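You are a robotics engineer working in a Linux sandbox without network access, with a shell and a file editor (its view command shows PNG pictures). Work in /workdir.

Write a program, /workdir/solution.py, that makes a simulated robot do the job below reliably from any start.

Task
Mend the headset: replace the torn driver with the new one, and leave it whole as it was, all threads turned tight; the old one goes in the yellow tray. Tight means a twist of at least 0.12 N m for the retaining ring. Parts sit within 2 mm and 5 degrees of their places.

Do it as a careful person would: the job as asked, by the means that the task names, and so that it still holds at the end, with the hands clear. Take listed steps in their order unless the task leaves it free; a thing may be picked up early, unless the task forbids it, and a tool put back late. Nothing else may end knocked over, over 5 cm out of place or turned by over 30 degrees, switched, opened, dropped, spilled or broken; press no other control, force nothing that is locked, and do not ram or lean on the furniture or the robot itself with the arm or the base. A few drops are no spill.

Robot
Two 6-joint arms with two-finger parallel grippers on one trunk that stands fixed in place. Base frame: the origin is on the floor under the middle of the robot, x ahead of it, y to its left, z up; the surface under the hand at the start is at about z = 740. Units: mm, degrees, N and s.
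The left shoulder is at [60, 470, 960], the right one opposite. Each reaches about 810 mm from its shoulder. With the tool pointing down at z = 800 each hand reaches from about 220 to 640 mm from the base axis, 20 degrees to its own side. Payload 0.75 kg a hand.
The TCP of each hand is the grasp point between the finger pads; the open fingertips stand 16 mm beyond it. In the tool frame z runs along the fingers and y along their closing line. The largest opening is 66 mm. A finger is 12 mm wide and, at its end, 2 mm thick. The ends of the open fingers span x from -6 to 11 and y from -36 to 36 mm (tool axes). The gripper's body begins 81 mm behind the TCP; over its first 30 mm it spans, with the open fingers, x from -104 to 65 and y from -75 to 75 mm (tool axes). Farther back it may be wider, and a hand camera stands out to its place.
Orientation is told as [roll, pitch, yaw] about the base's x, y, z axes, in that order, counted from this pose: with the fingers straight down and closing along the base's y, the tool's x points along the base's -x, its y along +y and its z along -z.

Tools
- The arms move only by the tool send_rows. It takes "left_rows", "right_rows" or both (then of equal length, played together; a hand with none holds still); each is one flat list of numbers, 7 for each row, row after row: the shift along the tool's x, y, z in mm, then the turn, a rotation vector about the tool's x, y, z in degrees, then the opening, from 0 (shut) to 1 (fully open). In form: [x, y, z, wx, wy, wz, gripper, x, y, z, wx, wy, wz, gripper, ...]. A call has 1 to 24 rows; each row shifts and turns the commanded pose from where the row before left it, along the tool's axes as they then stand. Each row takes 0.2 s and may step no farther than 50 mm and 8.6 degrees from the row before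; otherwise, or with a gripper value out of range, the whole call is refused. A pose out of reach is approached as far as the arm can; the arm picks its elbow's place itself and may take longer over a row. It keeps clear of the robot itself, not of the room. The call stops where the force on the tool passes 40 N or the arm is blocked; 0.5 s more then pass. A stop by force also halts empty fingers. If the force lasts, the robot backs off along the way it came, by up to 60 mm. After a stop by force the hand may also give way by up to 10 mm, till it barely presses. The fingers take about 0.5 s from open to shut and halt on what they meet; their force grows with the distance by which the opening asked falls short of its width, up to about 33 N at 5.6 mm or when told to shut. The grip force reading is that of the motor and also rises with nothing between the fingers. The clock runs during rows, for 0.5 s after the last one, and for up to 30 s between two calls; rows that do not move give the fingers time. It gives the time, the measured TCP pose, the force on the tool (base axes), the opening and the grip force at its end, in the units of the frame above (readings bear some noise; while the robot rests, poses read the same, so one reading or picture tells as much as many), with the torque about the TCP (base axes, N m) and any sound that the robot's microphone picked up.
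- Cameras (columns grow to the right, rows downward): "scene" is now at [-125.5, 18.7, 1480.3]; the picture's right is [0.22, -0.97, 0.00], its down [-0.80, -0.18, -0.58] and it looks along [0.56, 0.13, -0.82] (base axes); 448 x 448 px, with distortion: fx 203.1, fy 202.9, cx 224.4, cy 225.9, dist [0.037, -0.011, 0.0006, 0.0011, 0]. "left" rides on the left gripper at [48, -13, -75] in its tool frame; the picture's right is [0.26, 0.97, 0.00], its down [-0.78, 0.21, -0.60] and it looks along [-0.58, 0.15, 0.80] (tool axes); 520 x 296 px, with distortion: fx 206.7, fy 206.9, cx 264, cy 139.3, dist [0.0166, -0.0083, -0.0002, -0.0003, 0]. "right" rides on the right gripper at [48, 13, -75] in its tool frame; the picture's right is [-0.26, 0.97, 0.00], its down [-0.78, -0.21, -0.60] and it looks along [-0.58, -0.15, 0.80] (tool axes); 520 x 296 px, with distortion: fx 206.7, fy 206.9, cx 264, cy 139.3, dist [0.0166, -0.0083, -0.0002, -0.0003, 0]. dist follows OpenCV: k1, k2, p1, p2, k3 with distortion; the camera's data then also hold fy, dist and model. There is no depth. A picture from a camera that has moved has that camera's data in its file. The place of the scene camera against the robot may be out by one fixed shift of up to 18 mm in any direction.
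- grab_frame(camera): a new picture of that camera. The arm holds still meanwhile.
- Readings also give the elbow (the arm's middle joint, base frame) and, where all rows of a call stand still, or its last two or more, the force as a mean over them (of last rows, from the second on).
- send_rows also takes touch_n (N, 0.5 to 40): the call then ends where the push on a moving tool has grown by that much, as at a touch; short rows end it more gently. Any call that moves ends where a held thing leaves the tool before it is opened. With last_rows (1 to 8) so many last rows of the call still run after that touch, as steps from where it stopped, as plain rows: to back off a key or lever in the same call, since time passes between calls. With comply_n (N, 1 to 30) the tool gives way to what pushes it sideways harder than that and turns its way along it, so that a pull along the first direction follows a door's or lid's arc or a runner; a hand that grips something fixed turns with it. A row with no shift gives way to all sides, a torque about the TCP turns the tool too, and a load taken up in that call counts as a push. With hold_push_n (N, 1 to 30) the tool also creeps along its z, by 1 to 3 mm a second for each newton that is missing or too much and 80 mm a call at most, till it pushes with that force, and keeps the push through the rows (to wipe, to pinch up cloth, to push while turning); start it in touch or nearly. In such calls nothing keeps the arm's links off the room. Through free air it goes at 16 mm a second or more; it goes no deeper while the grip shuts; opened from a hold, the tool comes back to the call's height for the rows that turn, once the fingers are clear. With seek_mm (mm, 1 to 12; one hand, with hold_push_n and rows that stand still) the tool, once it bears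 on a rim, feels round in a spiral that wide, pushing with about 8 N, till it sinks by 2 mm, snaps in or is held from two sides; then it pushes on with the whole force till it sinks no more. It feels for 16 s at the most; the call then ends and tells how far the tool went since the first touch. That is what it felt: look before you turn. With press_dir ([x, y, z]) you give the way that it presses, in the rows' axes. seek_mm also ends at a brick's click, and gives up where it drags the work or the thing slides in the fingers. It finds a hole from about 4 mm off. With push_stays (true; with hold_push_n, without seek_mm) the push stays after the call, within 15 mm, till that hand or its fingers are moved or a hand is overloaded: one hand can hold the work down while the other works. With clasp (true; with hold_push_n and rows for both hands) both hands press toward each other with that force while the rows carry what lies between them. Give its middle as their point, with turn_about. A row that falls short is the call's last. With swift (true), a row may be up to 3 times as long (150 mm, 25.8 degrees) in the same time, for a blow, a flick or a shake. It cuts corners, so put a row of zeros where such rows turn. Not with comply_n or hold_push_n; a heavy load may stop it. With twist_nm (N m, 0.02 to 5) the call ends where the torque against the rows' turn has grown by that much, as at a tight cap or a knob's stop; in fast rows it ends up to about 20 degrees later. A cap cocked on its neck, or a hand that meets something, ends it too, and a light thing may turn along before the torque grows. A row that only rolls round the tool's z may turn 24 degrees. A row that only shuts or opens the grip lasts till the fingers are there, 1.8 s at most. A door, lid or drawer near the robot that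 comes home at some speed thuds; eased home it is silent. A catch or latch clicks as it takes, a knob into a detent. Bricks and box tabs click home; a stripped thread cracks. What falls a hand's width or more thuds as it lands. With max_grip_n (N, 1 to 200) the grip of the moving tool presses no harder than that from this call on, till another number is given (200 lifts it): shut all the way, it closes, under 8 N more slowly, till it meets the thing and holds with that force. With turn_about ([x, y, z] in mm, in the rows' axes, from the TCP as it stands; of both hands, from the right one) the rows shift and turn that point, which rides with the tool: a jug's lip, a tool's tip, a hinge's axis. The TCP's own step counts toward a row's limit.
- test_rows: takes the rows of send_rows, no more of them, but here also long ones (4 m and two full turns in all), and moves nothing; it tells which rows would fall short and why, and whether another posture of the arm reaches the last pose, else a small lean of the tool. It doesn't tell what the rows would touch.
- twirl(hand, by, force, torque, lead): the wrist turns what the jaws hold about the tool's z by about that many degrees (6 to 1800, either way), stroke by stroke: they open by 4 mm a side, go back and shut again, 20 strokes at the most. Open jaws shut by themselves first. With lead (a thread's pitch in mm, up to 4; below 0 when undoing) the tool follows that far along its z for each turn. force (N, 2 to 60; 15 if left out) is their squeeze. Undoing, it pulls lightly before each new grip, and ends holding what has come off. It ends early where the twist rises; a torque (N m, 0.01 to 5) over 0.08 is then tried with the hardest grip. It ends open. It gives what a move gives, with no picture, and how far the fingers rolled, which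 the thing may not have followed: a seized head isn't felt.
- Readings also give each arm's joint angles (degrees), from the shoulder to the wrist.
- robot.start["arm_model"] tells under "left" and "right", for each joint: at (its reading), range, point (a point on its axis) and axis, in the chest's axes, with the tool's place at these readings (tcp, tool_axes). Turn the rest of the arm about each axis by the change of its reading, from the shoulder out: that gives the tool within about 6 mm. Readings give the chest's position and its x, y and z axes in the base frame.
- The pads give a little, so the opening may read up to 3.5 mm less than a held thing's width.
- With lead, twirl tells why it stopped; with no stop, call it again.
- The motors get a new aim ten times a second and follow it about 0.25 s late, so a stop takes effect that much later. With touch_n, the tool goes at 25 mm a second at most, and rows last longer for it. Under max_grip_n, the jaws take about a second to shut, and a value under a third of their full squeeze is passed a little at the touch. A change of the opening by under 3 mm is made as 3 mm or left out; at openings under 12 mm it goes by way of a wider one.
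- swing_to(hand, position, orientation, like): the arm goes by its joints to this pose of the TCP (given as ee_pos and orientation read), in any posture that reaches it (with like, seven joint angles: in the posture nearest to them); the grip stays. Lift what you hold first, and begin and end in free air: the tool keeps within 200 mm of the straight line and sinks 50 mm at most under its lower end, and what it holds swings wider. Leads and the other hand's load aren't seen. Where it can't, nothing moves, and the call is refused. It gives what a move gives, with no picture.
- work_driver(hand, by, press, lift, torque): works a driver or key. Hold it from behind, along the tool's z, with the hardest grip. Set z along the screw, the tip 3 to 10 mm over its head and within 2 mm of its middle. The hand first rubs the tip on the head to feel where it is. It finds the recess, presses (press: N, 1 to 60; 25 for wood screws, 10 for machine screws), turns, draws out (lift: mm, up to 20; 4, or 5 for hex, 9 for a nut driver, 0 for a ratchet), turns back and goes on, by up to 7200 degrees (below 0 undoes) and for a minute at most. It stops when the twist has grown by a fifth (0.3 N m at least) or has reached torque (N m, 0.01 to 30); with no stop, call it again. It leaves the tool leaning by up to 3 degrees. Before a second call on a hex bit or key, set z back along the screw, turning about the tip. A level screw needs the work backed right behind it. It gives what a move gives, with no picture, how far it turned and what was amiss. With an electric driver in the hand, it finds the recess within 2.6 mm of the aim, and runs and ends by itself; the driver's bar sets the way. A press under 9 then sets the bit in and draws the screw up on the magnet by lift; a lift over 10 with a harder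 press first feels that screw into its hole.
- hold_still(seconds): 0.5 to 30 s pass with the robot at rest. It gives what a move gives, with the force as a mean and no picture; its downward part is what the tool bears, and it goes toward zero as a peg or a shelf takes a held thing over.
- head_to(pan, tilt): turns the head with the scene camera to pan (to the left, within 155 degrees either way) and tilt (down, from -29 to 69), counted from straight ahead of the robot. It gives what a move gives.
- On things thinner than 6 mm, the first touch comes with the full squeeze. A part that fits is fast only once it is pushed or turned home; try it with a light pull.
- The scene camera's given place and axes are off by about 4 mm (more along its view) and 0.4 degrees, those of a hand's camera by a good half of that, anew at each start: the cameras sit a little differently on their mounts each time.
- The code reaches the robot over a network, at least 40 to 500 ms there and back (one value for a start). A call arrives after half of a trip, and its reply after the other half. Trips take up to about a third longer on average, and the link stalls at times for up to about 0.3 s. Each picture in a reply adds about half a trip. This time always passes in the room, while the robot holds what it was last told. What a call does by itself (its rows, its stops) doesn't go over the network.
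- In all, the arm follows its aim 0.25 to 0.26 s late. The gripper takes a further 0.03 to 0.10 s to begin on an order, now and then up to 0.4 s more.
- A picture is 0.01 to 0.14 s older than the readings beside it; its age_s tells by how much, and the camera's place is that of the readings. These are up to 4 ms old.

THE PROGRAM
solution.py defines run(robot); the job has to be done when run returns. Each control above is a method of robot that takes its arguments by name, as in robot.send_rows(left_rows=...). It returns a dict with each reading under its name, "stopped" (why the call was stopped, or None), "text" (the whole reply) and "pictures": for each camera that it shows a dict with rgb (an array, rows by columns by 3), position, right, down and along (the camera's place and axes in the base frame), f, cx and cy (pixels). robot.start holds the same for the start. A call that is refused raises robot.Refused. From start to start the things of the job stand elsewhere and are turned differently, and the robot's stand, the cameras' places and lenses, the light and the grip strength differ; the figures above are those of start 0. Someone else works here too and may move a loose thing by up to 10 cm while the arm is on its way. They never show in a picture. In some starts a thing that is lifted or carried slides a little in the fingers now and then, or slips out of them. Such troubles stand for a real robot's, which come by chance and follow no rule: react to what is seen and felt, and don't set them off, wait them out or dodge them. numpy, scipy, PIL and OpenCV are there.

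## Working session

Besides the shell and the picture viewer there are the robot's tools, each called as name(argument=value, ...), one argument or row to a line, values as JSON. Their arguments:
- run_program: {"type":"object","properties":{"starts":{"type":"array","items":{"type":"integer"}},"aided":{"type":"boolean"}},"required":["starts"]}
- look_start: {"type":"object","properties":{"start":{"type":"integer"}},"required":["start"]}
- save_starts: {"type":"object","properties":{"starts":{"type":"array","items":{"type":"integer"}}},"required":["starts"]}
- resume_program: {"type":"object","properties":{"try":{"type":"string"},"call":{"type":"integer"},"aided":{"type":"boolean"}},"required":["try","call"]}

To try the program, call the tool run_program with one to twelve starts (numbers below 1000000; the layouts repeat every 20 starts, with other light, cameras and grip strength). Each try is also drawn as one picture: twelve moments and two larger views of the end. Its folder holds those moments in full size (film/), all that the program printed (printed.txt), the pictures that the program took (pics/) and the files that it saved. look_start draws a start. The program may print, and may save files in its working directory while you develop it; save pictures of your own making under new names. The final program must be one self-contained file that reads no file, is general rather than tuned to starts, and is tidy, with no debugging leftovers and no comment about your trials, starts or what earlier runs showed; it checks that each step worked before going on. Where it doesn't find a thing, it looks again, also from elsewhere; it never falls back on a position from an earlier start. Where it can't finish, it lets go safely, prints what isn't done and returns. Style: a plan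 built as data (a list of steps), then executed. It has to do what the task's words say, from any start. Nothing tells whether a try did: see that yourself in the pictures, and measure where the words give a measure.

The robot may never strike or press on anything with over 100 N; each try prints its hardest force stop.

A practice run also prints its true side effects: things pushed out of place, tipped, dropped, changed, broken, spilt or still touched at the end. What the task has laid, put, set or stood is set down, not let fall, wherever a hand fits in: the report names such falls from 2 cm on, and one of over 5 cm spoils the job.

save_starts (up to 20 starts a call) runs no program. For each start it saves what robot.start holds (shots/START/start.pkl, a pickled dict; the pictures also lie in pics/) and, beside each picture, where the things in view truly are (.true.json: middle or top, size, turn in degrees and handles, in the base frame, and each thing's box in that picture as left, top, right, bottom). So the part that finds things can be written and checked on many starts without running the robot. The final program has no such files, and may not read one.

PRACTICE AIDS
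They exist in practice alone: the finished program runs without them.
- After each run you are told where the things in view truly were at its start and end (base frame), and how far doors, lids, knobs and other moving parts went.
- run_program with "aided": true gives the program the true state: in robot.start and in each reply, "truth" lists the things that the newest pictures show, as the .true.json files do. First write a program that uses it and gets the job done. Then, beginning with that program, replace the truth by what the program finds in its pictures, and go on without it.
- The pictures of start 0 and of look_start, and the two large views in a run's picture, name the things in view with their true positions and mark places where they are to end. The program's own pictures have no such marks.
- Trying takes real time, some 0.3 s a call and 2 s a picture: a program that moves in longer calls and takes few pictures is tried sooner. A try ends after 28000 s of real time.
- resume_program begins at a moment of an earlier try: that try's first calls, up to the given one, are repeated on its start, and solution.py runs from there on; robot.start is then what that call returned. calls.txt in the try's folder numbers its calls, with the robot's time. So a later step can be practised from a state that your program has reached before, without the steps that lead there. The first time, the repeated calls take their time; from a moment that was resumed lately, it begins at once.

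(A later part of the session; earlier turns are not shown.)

View /workdir/v/a.png

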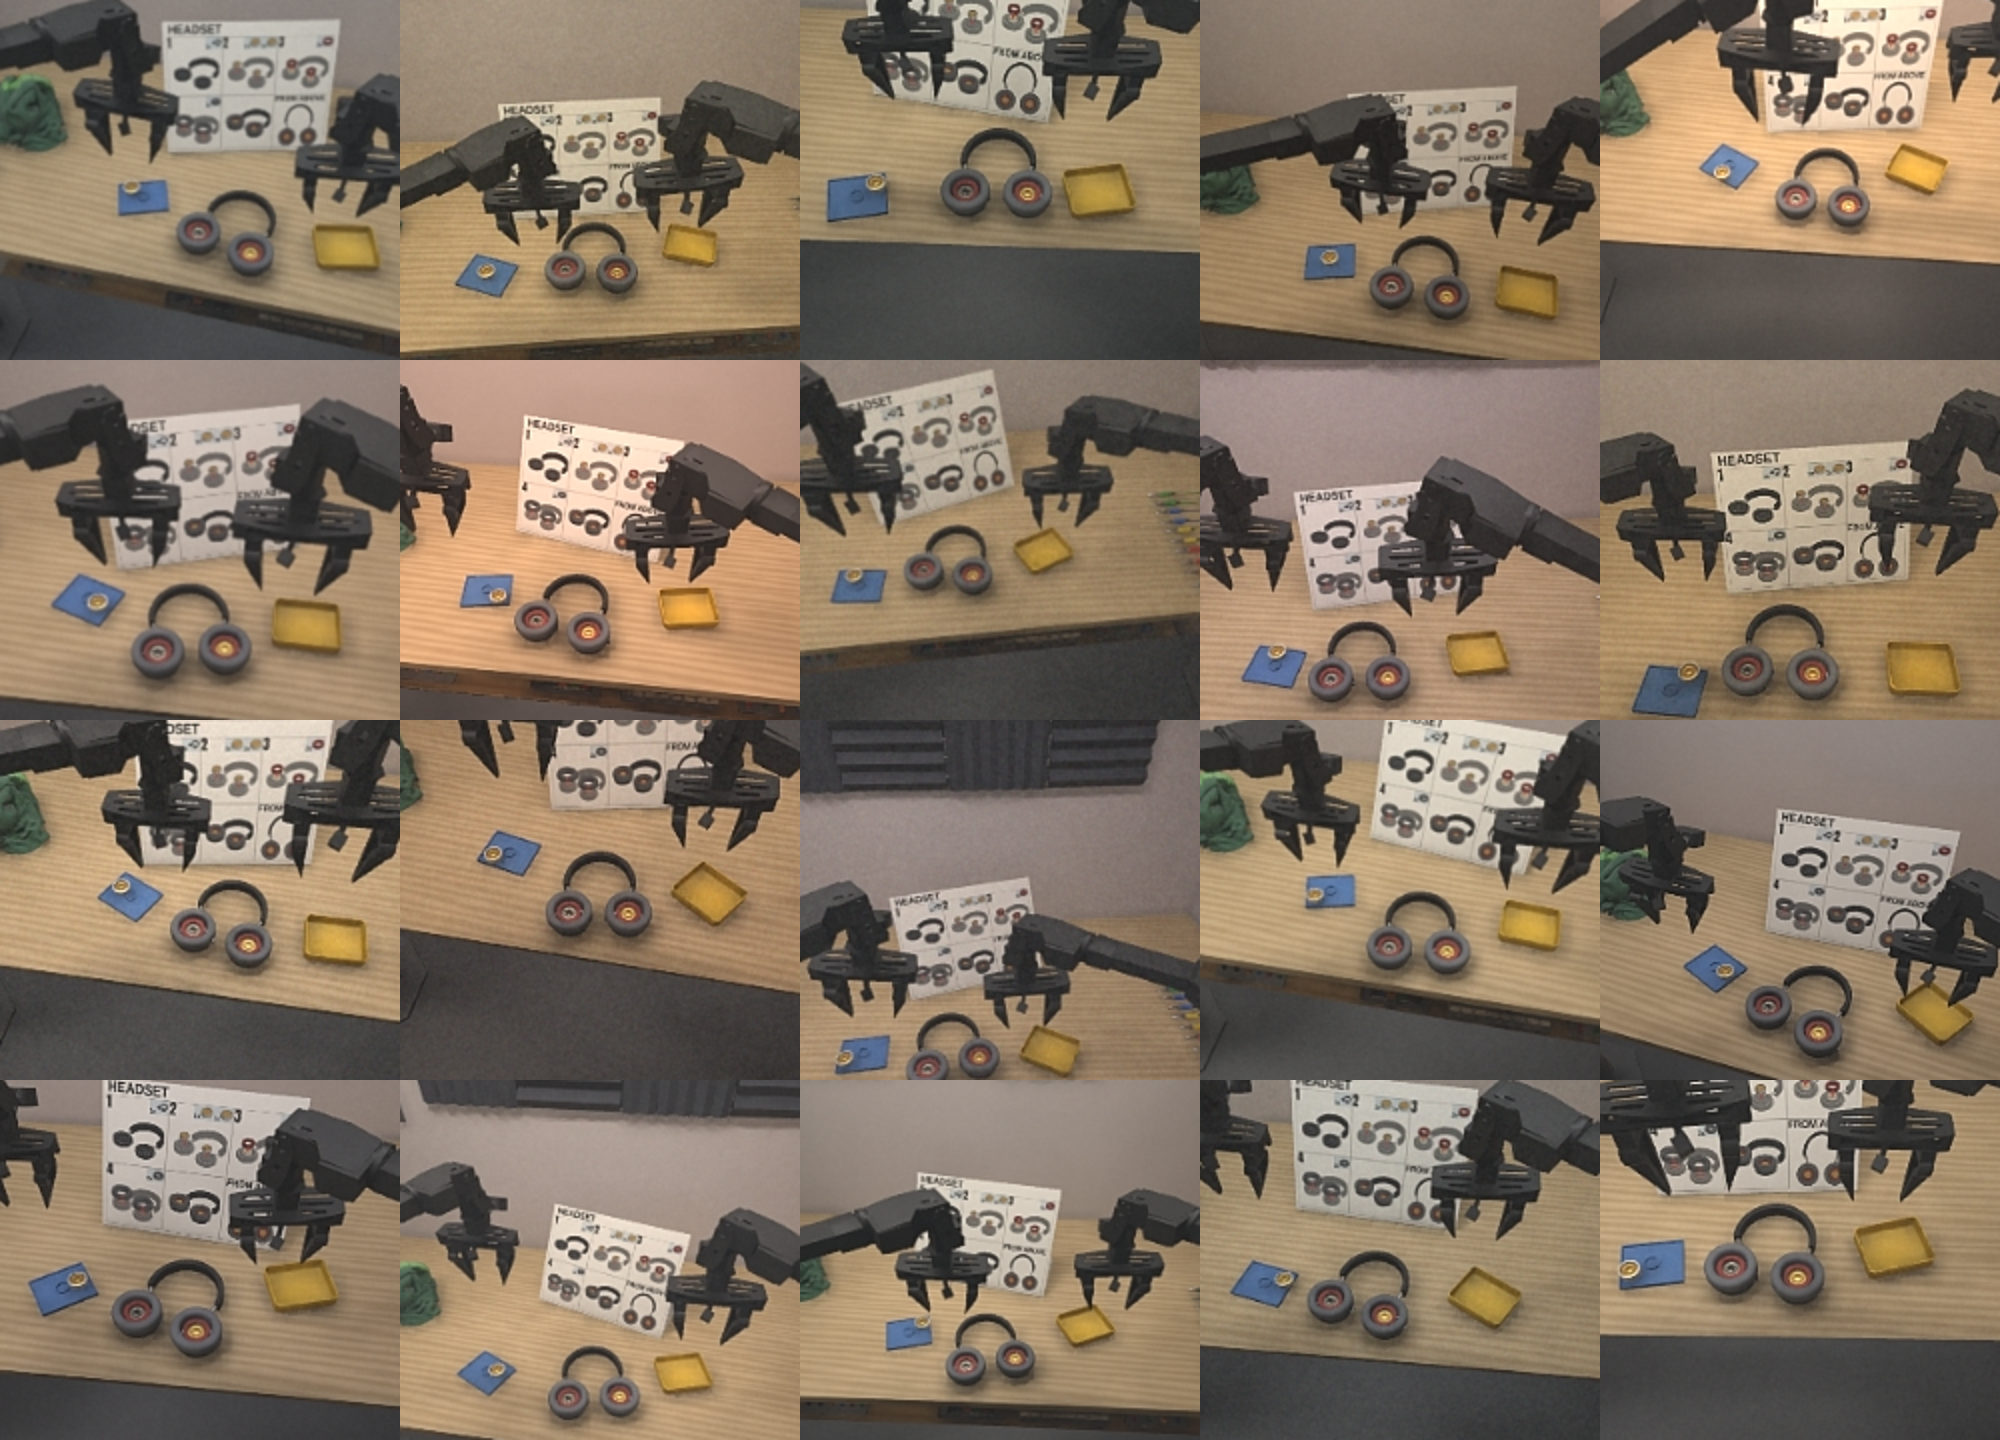

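View /workdir/v/b.png

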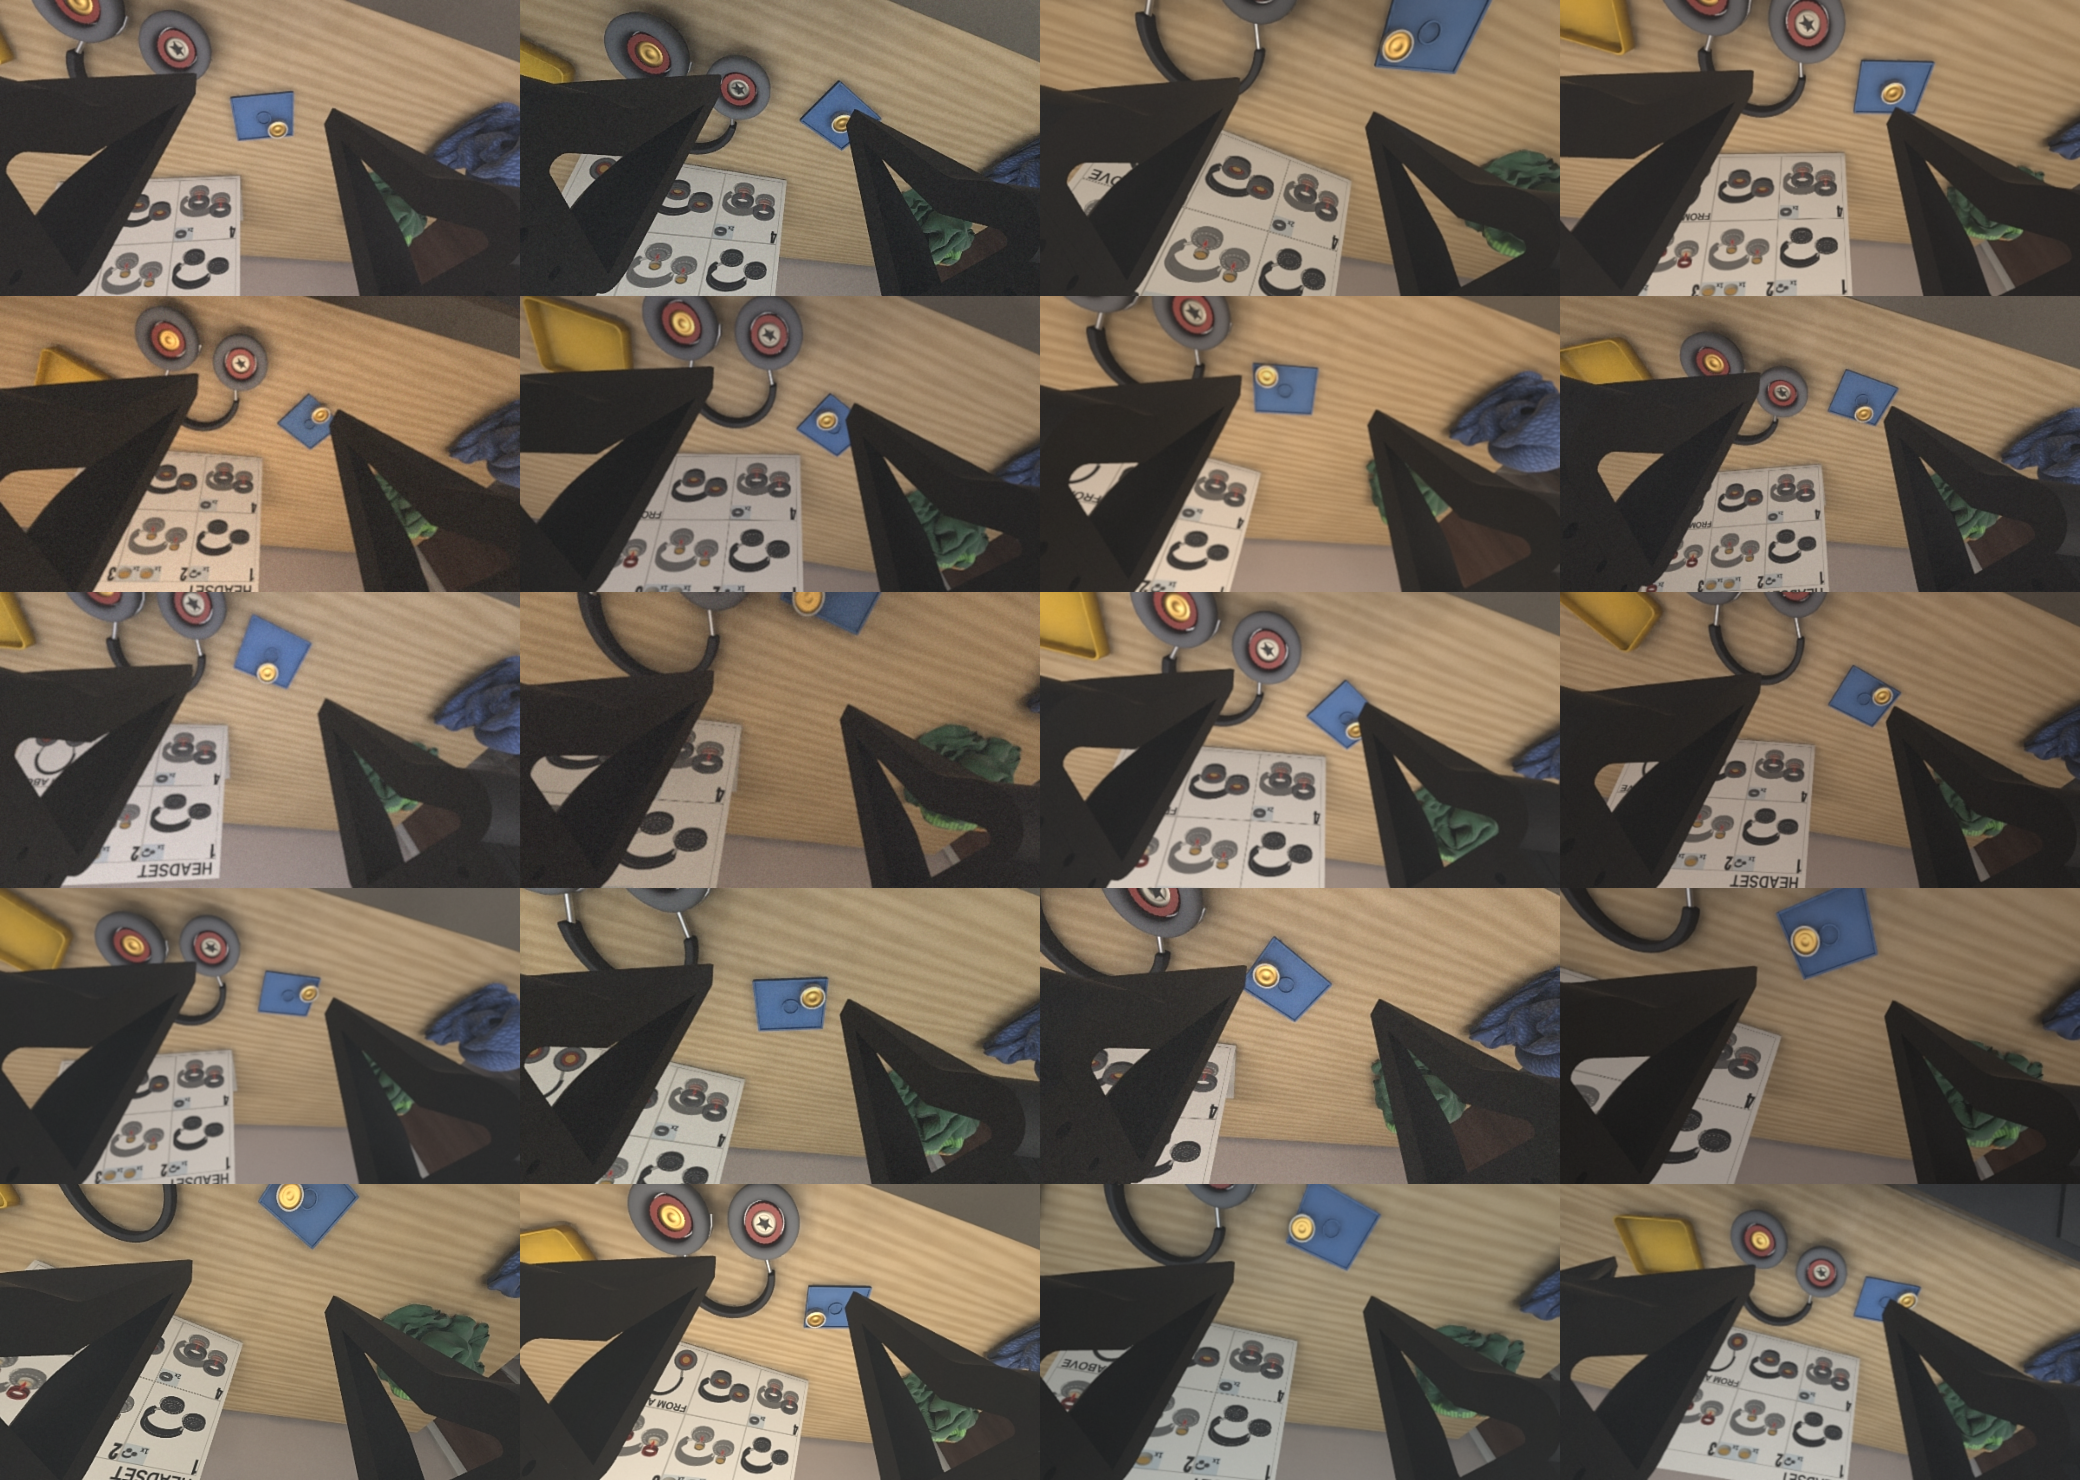

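```bash
cd /workdir; cat > lib0.py <<'E'
import numpy as np, pickle, time
from scipy.spatial.transform import Rotation as Rot
from PIL import Image
np.set_printoptions(precision=2,suppress=True,linewidth=200)
R0=np.diag([-1.,1.,-1.])
def rpy(o): return Rot.from_euler('xyz',o,degrees=True).as_matrix()@R0
def torpy(R): return Rot.from_matrix(R@R0).as_euler('xyz',degrees=True)
def rv(v): return Rot.from_rotvec(v,degrees=True).as_matrix()
def vr(R): return Rot.from_matrix(R).as_rotvec(degrees=True)
class Arm:
    def __init__(s,robot,h):
        s.r=robot; s.h=h; s.last=robot.start
        s.p,s.R=s.meas(); s.g=robot.start[h+'_finger_gap']/66
        s.g=min(1,max(0,s.g))
    def meas(s,o=None):
        o=o or s.last
        return np.array(o[s.h+'_ee_pos'],float),rpy(o[s.h+'_orientation'])
    def rows(s,p,R,g=None,step=40,turn=8,n=None):
        g=s.g if g is None else g
        d=np.array(p,float)-s.p; w=vr(s.R.T@R)
        n=n or int(max(1,np.ceil(np.linalg.norm(d)/step),np.ceil(np.linalg.norm(w)/turn)))
        out=[]; Rc=s.R
        for i in range(n):
            out.append(list(Rc.T@d/n)+list(w/n)+[g]); Rc=Rc@rv(w/n)
        return out
    def go(s,p,R=None,g=None,step=40,turn=8,still=0,**k):
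        R=s.R if R is None else R
        rows=s.rows(p,R,g,step,turn)
        rows+= [[0]*6+[rows[-1][6]]]*still
        for i in range(0,len(rows),24):
            s.last=s.r.send_rows(**{s.h+'_rows':[float(x) for r in rows[i:i+24] for x in r]},**k)
            if s.last['stopped']: print('STOP',s.last['stopped']); break
        s.p=np.array(p,float); s.R=R; s.g=rows[-1][6]
        return s.last
    def rep(s,tag=''):
        o=s.last;h=s.h
        p,R=s.meas()
        print(tag,'t',o['t'],'cmd',s.p,torpy(s.R),'meas',p,torpy(R),'err',p-s.p,'F',o[h+'_wrist_force'],'T',o[h+'_torque'],'gap',o[h+'_finger_gap'],o[h+'_grip_force'],'q',o[h+'_joint angles'],list(o['pictures']))
def thing(o,name,near=None):
    c=[t for t in o['truth'] if t['name']==name]
    if near is not None: c.sort(key=lambda t:np.linalg.norm(np.array(t['centre'][:2])-near[:2]))
    return c[0] if c else None
E
cat lib0.py > solution.py; cat >> solution.py <<'E'
def run(robot):
    L=Arm(robot,'left'); Rr=Arm(robot,'right')
    s=robot.start
    print(s['truth'])
    c=np.array(thing(s,'torn driver')['centre'])
    nd=np.array(thing(s,'new driver')['centre'])
    lf=np.array([700,110,870.])
    log=[]
    def snap(tag):
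        L.rep(tag)
        o=robot.grab_frame(camera='left'); log.append((tag,o))
    o=L.go([c[0],c[1],900],rpy([0,0,0])); print(o['text']); print(o.keys()); snap('a')
    L.go([c[0],c[1],850],rpy([0,0,0])); snap('b')
    L.go([c[0],c[1],820],rpy([0,0,0])); snap('c')
    L.go([c[0]-20,c[1],825],rpy([0,30,0])); snap('d')
    L.go([c[0]-40,c[1],840],rpy([0,-25,0])); snap('e')
    L.go([c[0]-80,c[1],800],rpy([0,-35,0])); snap('f')
    L.go([c[0]-80,c[1],860],rpy([0,0,0])); 
    L.go([nd[0],nd[1],860],rpy([0,0,0])); snap('g')
    L.go([nd[0],nd[1],800],rpy([0,0,0])); snap('h')
    L.go([nd[0]-40,nd[1],790],rpy([0,-35,0])); snap('i')
    L.go([nd[0]-40,nd[1],900],rpy([0,-35,0]));
    L.go([580,110,900],rpy([0,-45,0])); snap('j')
    L.go([580,200,950],rpy([0,-45,0])); snap('k')
    L.go([580,20,950],rpy([0,-45,0])); snap('l')
    pickle.dump(log,open('log.pkl','wb'))
E
```

```text
(no output)
```

run_program(
  starts=[0],
  aided=true,
)

```text
start 0: the program ran to its end; ended at 27 s after 26 calls; force stops 0; side effects: none; picture: runs/002_start0/film.png
truly, at the start (base frame, mm): studio headset middle [453.0, 65.0, 753.0], turned -104.0 degrees; new driver middle [514.0, 335.0, 754.0], turned 156.0 degrees; good driver middle [373.0, 21.0, 767.0], turned -104.0 degrees; retaining ring middle [403.0, 142.0, 771.0], turned -104.0 degrees; ear pad middle [403.0, 142.0, 777.0], turned -104.0 degrees; retaining ring middle [373.0, 21.0, 771.0], turned -104.0 degrees; ear pad middle [373.0, 21.0, 777.0], turned -104.0 degrees; torn driver middle [403.0, 142.0, 767.0], turned -104.0 degrees; scrap top [449.0, -178.0, 744.0], turned -80.0 degrees; yellow tray middle [449.0, -178.0, 754.0], turned -80.0 degrees; blue spares tray middle [501.0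, 303.0, 745.0], turned -71.0 degrees
truly, at the end (base frame, mm): studio headset middle [453.0, 65.0, 753.0], turned -104.0 degrees; good driver middle [373.0, 21.0, 767.0], turned -104.0 degrees; retaining ring middle [403.0, 142.0, 771.0], turned -104.0 degrees; ear pad middle [403.0, 142.0, 777.0], turned -104.0 degrees; retaining ring middle [373.0, 21.0, 771.0], turned -104.0 degrees; ear pad middle [373.0, 21.0, 777.0], turned -104.0 degrees; torn driver middle [403.0, 142.0, 767.0], turned -104.0 degrees; scrap top [449.0, -178.0, 744.0], turned -80.0 degrees; headset leaflet middle [818.0, 109.0, 873.0], turned -76.0 degrees; yellow tray middle [449.0, -178.0, 754.0], turned -80.0 degrees; blue spares tray middle [501.0, 303.0, 745.0], turned -71.0 degrees
03. 142. 900.] [0. 0. 0.] meas [402.6 146.5 901.4] [ 0.5  0.4 -0.1] err [-0.4  4.5  1.4] F [-5.5, 7.5, -0.5] T [0.09, 0.05, -0.1] gap 66.0 0.0 q [43.4, 27.2, 0.0, 82.0, 0.0, 71.5, 43.2] []
b t 3.1 cmd [403. 142. 850.] [0. 0. 0.] meas [406.4 141.9 856.6] [-0.2 -0.3  0. ] err [ 3.4 -0.1  6.6] F [1.2, -2.0, 3.2] T [0.03, 0.06, -0.03] gap 66.0 0.0 q [43.4, 31.0, 0.0, 84.7, 0.0, 63.9, 43.4] []
c t 4.5 cmd [403. 142. 820.] [0. 0. 0.] meas [407.5 140.9 827.7] [-0.2 -0.3  0. ] err [ 4.5 -1.1  7.7] F [1.4, 0.1, 2.9] T [0.02, 0.07, 0.02] gap 66.0 0.1 q [43.5, 33.9, 0.0, 85.8, 0.0, 60.0, 43.4] []
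d t 6.4 cmd [383. 142. 825.] [ 0. 30.  0.] meas [382.2 141.9 826.3] [ 0.5 29.5  0. ] err [-0.8 -0.1  1.3] F [-9.4, 6.2, 1.1] T [0.06, -0.05, 0.06] gap 66.0 0.1 q [38.1, 47.0, 0.0, 66.7, 17.3, 90.6, 34.3] []
e t 8.9 cmd [363. 142. 840.] [  0. -25.   0.] meas [364.9 142.9 834.4] [  0.8 -24.3   0.2] err [ 1.9  0.9 -5.6] F [5.3, -6.2, -3.9] T [0.08, 0.07, -0.01] gap 66.0 0.1 q [56.0, 22.9, 0.0, 108.0, -32.6, 40.4, 79.8] []
f t 10.5 cmd [323. 142. 800.] [  0. -35.   0.] meas [327.9 139.9 804.6] [ -0.4 -35.6   0.5] err [ 4.9 -2.1  4.6] F [1.2, -1.2, 3.8] T [0.07, 0.0, -0.01] gap 66.0 0.0 q [65.3, 25.2, 0.0, 117.6, -60.6, 37.2, 115.5] []
g t 14.8 cmd [514. 335. 860.] [0. 0. 0.] meas [510.  333.6 859.9] [0.  0.4 0.5] err [-4.  -1.4 -0.1] F [-9.3, 1.7, 1.1] T [0.01, -0.08, 0.09] gap 66.0 0.1 q [16.8, 30.0, 0.0, 85.7, 0.2, 64.7, 17.2] []
h t 16.3 cmd [514. 335. 800.] [0. 0. 0.] meas [516.9 331.3 805.6] [-0.2 -0.2  0.4] err [ 2.9 -3.7  5.6] F [1.2, -0.2, 2.5] T [0.1, 0.06, 0.08] gap 66.0 0.0 q [16.8, 36.0, 0.0, 86.8, 0.2, 57.0, 17.0] []
i t 18.9 cmd [474. 335. 790.] [  0. -35.   0.] meas [475.5 336.1 786.5] [ -0.3 -34.4   0.7] err [ 1.5  1.1 -3.5] F [6.6, -2.1, -4.1] T [0.1, -0.04, 0.01] gap 66.0 0.1 q [23.9, 24.3, 0.0, 124.9, -94.8, 13.3, 115.6] []
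j t 22.7 cmd [580. 110. 900.] [  0. -45.   0.] meas [578.  114.  896.8] [ -0.1 -44.7   0.3] err [-2.   4.  -3.2] F [-7.9, 7.7, 0.5] T [-0.09, -0.07, 0.01] gap 66.0 0.0 q [43.3, 40.5, 0.0, 71.1, -45.6, 42.5, 71.0] []
k t 24.5 cmd [580. 200. 950.] [  0. -45.   0.] meas [580.7 199.3 938.8] [  0.4 -44.2   0. ] err [  0.7  -0.7 -11.2] F [7.4, -5.8, -2.5] T [0.05, 0.02, 0.04] gap 66.0 0.0 q [35.5, 27.7, 0.0, 85.1, -42.8, 37.2, 63.6] []
l t 26.6 cmd [580.  20. 950.] [  0. -45.   0.] meas [580.9  19.3 948.4] [  0.1 -45.    0.1] err [ 0.9 -0.7 -1.6] F [-8.8, 9.5, 0.0] T [0.03, -0.01, 0.1] gap 66.0 0.0 q [49.9, 61.4, 0.0, 21.2, -35.5, 69.0, 54.4] []
```

```bash
cd /workdir; ls runs/002_start0 runs/002_start0/pics; cut -c1-400 runs/002_start0/printed.txt | head -40; cat runs/002_start0/calls.txt | cut -c1-200 | head -8
cat > mont.py <<'E'
import sys,glob
from PIL import Image, ImageDraw
def mont(files,cols,s,dst,box=None,rot=0):
    ims=[]
    for f in files:
        im=Image.open(f).convert('RGB') if isinstance(f,str) else Image.fromarray(f)
        if box: im=im.crop(box)
        im=im.resize((int(im.width*s),int(im.height*s)),Image.BICUBIC)
        if rot: im=im.rotate(rot,expand=True)
        if isinstance(f,str): ImageDraw.Draw(im).text((3,3),f.split('/')[-1],fill=(255,255,0))
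        ims.append(im)
    w=max(i.width for i in ims);h=max(i.height for i in ims)
    W=Image.new('RGB',(w*cols,h*((len(ims)+cols-1)//cols)))
    for i,im in enumerate(ims): W.paste(im,((i%cols)*w,(i//cols)*h))
    W.save(dst)
if __name__=='__main__':
    mont(sys.argv[4:],int(sys.argv[1]),float(sys.argv[2]),sys.argv[3])
E
python3 mont.py 2 1.9 v/a.png $(ls runs/002_start0/pics/*left.png | sed -n 2,7p); python3 mont.py 2 1.9 v/b.png $(ls runs/002_start0/pics/*left.png | sed -n 8,13p)
```

```text
runs/002_start0:
calls.txt
film
film.png
log.pkl
pics
printed.txt
solution.py

runs/002_start0/pics:
000_left.json
000_left.png
000_right.json
000_right.png
000_scene.json
000_scene.png
002_left.json
002_left.png
004_left.json
004_left.png
006_left.json
006_left.png
009_left.json
009_left.png
011_left.json
011_left.png
013_left.json
013_left.png
017_left.json
017_left.png
019_left.json
019_left.png
022_left.json
022_left.png
025_left.json
025_left.png
028_left.json
028_left.png
030_left.json
030_left.png
[{'name': 'studio headset', 'centre': [453.0, 65.0, 753.0], 'size': [225.0, 222.0, 26.0], 'yaw': -104.0, 'tilt': 0, 'foot_top_z': [740.0, 767.0]}, {'name': 'new driver', 'centre': [514.0, 335.0, 754.0], 'size': [40.0, 40.0, 16.0], 'yaw': 156.0, 'tilt': 0, 'foot_top_z': [746.0, 762.0]}, {'name': 'good driver', 'centre': [373.0, 21.0, 767.0], 'size': [40.0, 40.0, 16.0], 'yaw': -104.0, 'tilt': 0, 'fo
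t: 1.6
left_ee_pos: [402.6, 146.5, 901.4]
left_orientation: [0.5, 0.4, -0.1]
left_wrist_force: [-5.5, 7.5, -0.5]
left_torque: [0.09, 0.05, -0.1]
left_finger_gap: 66.0
left_grip_force: 0.0
left_joint angles: [43.4, 27.2, 0.0, 82.0, 0.0, 71.5, 43.2]
left_elbow: [197.9, 338.9, 1199.9]
right_ee_pos: [336.4, -103.5, 993.8]
right_orientation: [-0.9, 1.0, 0.2]
right_wrist_force: [1.2, 1.7, 0.2]
right_torque: [-0.08, -0.01, 0.01]
right_finger_gap: 66.0
right_grip_force: 0.1
right_joint angles: [52.9, 21.4, 0.0, 73.3, 0.3, 86.7, 52.6]
right_elbow: [158.9, -338.9, 1217.8]
left joints allow a turn about the tool's z of: [210.0, -130.0]
chest position: [-0.2, -0.1, 960.1]
chest axes: [[1.0, 0.0, 0.0], [0.0, 1.0, 0.0], [0.0, 0.0, 1.0]]
head pan, tilt: [13.0, 54.7]
dict_keys(['stopped', 'text', 't', 'left_ee_pos', 'left_orientation', 'left_wrist_force', 'left_torque', 'left_finger_gap', 'left_grip_force', 'left_joint angles', 'left_elbow', 'right_ee_pos', 'right_orientation', 'right_wrist_force', 'right_torque', 'right_finger_gap', 'right_grip_force', 'right_joint angles', 'right_elbow', "left joints allow a turn about the tool's z of", 'chest position', 'ch
a t 1.6 cmd [403. 142. 900.] [0. 0. 0.] meas [402.6 146.5 901.4] [ 0.5  0.4 -0.1] err [-0.4  4.5  1.4] F [-5.5, 7.5, -0.5] T [0.09, 0.05, -0.1] gap 66.0 0.0 q [43.4, 27.2, 0.0, 82.0, 0.0, 71.5, 43.2] []
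b t 3.1 cmd [403. 142. 850.] [0. 0. 0.] meas [406.4 141.9 856.6] [-0.2 -0.3  0. ] err [ 3.4 -0.1  6.6] F [1.2, -2.0, 3.2] T [0.03, 0.06, -0.03] gap 66.0 0.0 q [43.4, 31.0, 0.0, 84.7, 0.0, 63.9, 43.4] []
c t 4.5 cmd [403. 142. 820.] [0. 0. 0.] meas [407.5 140.9 827.7] [-0.2 -0.3  0. ] err [ 4.5 -1.1  7.7] F [1.4, 0.1, 2.9] T [0.02, 0.07, 0.02] gap 66.0 0.1 q [43.5, 33.9, 0.0, 85.8, 0.0, 60.0, 43.4] []
d t 6.4 cmd [383. 142. 825.] [ 0. 30.  0.] meas [382.2 141.9 826.3] [ 0.5 29.5  0. ] err [-0.8 -0.1  1.3] F [-9.4, 6.2, 1.1] T [0.06, -0.05, 0.06] gap 66.0 0.1 q [38.1, 47.0, 0.0, 66.7, 17.3, 90.6, 34.3] []
e t 8.9 cmd [363. 142. 840.] [  0. -25.   0.] meas [364.9 142.9 834.4] [  0.8 -24.3   0.2] err [ 1.9  0.9 -5.6] F [5.3, -6.2, -3.9] T [0.08, 0.07, -0.01] gap 66.0 0.1 q [56.0, 22.9, 0.0, 108.0, -32.6, 40.4, 79.8] []
f t 10.5 cmd [323. 142. 800.] [  0. -35.   0.] meas [327.9 139.9 804.6] [ -0.4 -35.6   0.5] err [ 4.9 -2.1  4.6] F [1.2, -1.2, 3.8] T [0.07, 0.0, -0.01] gap 66.0 0.0 q [65.3, 25.2, 0.0, 117.6, -60.6, 37.2, 115.5] []
g t 14.8 cmd [514. 335. 860.] [0. 0. 0.] meas [510.  333.6 859.9] [0.  0.4 0.5] err [-4.  -1.4 -0.1] F [-9.3, 1.7, 1.1] T [0.01, -0.08, 0.09] gap 66.0 0.1 q [16.8, 30.0, 0.0, 85.7, 0.2, 64.7, 17.2] []
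h t 16.3 cmd [514. 335. 800.] [0. 0. 0.] meas [516.9 331.3 805.6] [-0.2 -0.2  0.4] err [ 2.9 -3.7  5.6] F [1.2, -0.2, 2.5] T [0.1, 0.06, 0.08] gap 66.0 0.0 q [16.8, 36.0, 0.0, 86.8, 0.2, 57.0, 17.0] []
i t 18.9 cmd [474. 335. 790.] [  0. -35.   0.] meas [475.5 336.1 786.5] [ -0.3 -34.4   0.7] err [ 1.5  1.1 -3.5] F [6.6, -2.1, -4.1] T [0.1, -0.04, 0.01] gap 66.0 0.1 q [23.9, 24.3, 0.0, 124.9, -94.8, 13.3, 115.6] []
j t 22.7 cmd [580. 110. 900.] [  0. -45.   0.] meas [578.  114.  896.8] [ -0.1 -44.7   0.3] err [-2.   4.  -3.2] F [-7.9, 7.7, 0.5] T [-0.09, -0.07, 0.01] gap 66.0 0.0 q [43.3, 40.5, 0.0, 71.1, -45.6, 42.5, 71.0] []
k t 24.5 cmd [580. 200. 950.] [  0. -45.   0.] meas [580.7 199.3 938.8] [  0.4 -44.2   0. ] err [  0.7  -0.7 -11.2] F [7.4, -5.8, -2.5] T [0.05, 0.02, 0.04] gap 66.0 0.0 q [35.5, 27.7, 0.0, 85.1, -42.8, 37.2, 63.6] []
l t 26.6 cmd [580.  20. 950.] [  0. -45.   0.] meas [580.9  19.3 948.4] [  0.1 -45.    0.1] err [ 0.9 -0.7 -1.6] F [-8.8, 9.5, 0.0] T [0.03, -0.01, 0.1] gap 66.0 0.0 q [49.9, 61.4, 0.0, 21.2, -35.5, 69.0, 54.4] []
1 1.6 s send_rows
2 1.9 s grab_frame
3 3.1 s send_rows
4 3.4 s grab_frame
5 4.5 s send_rows
6 4.7 s grab_frame
7 6.4 s send_rows
8 6.6 s grab_frame
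```

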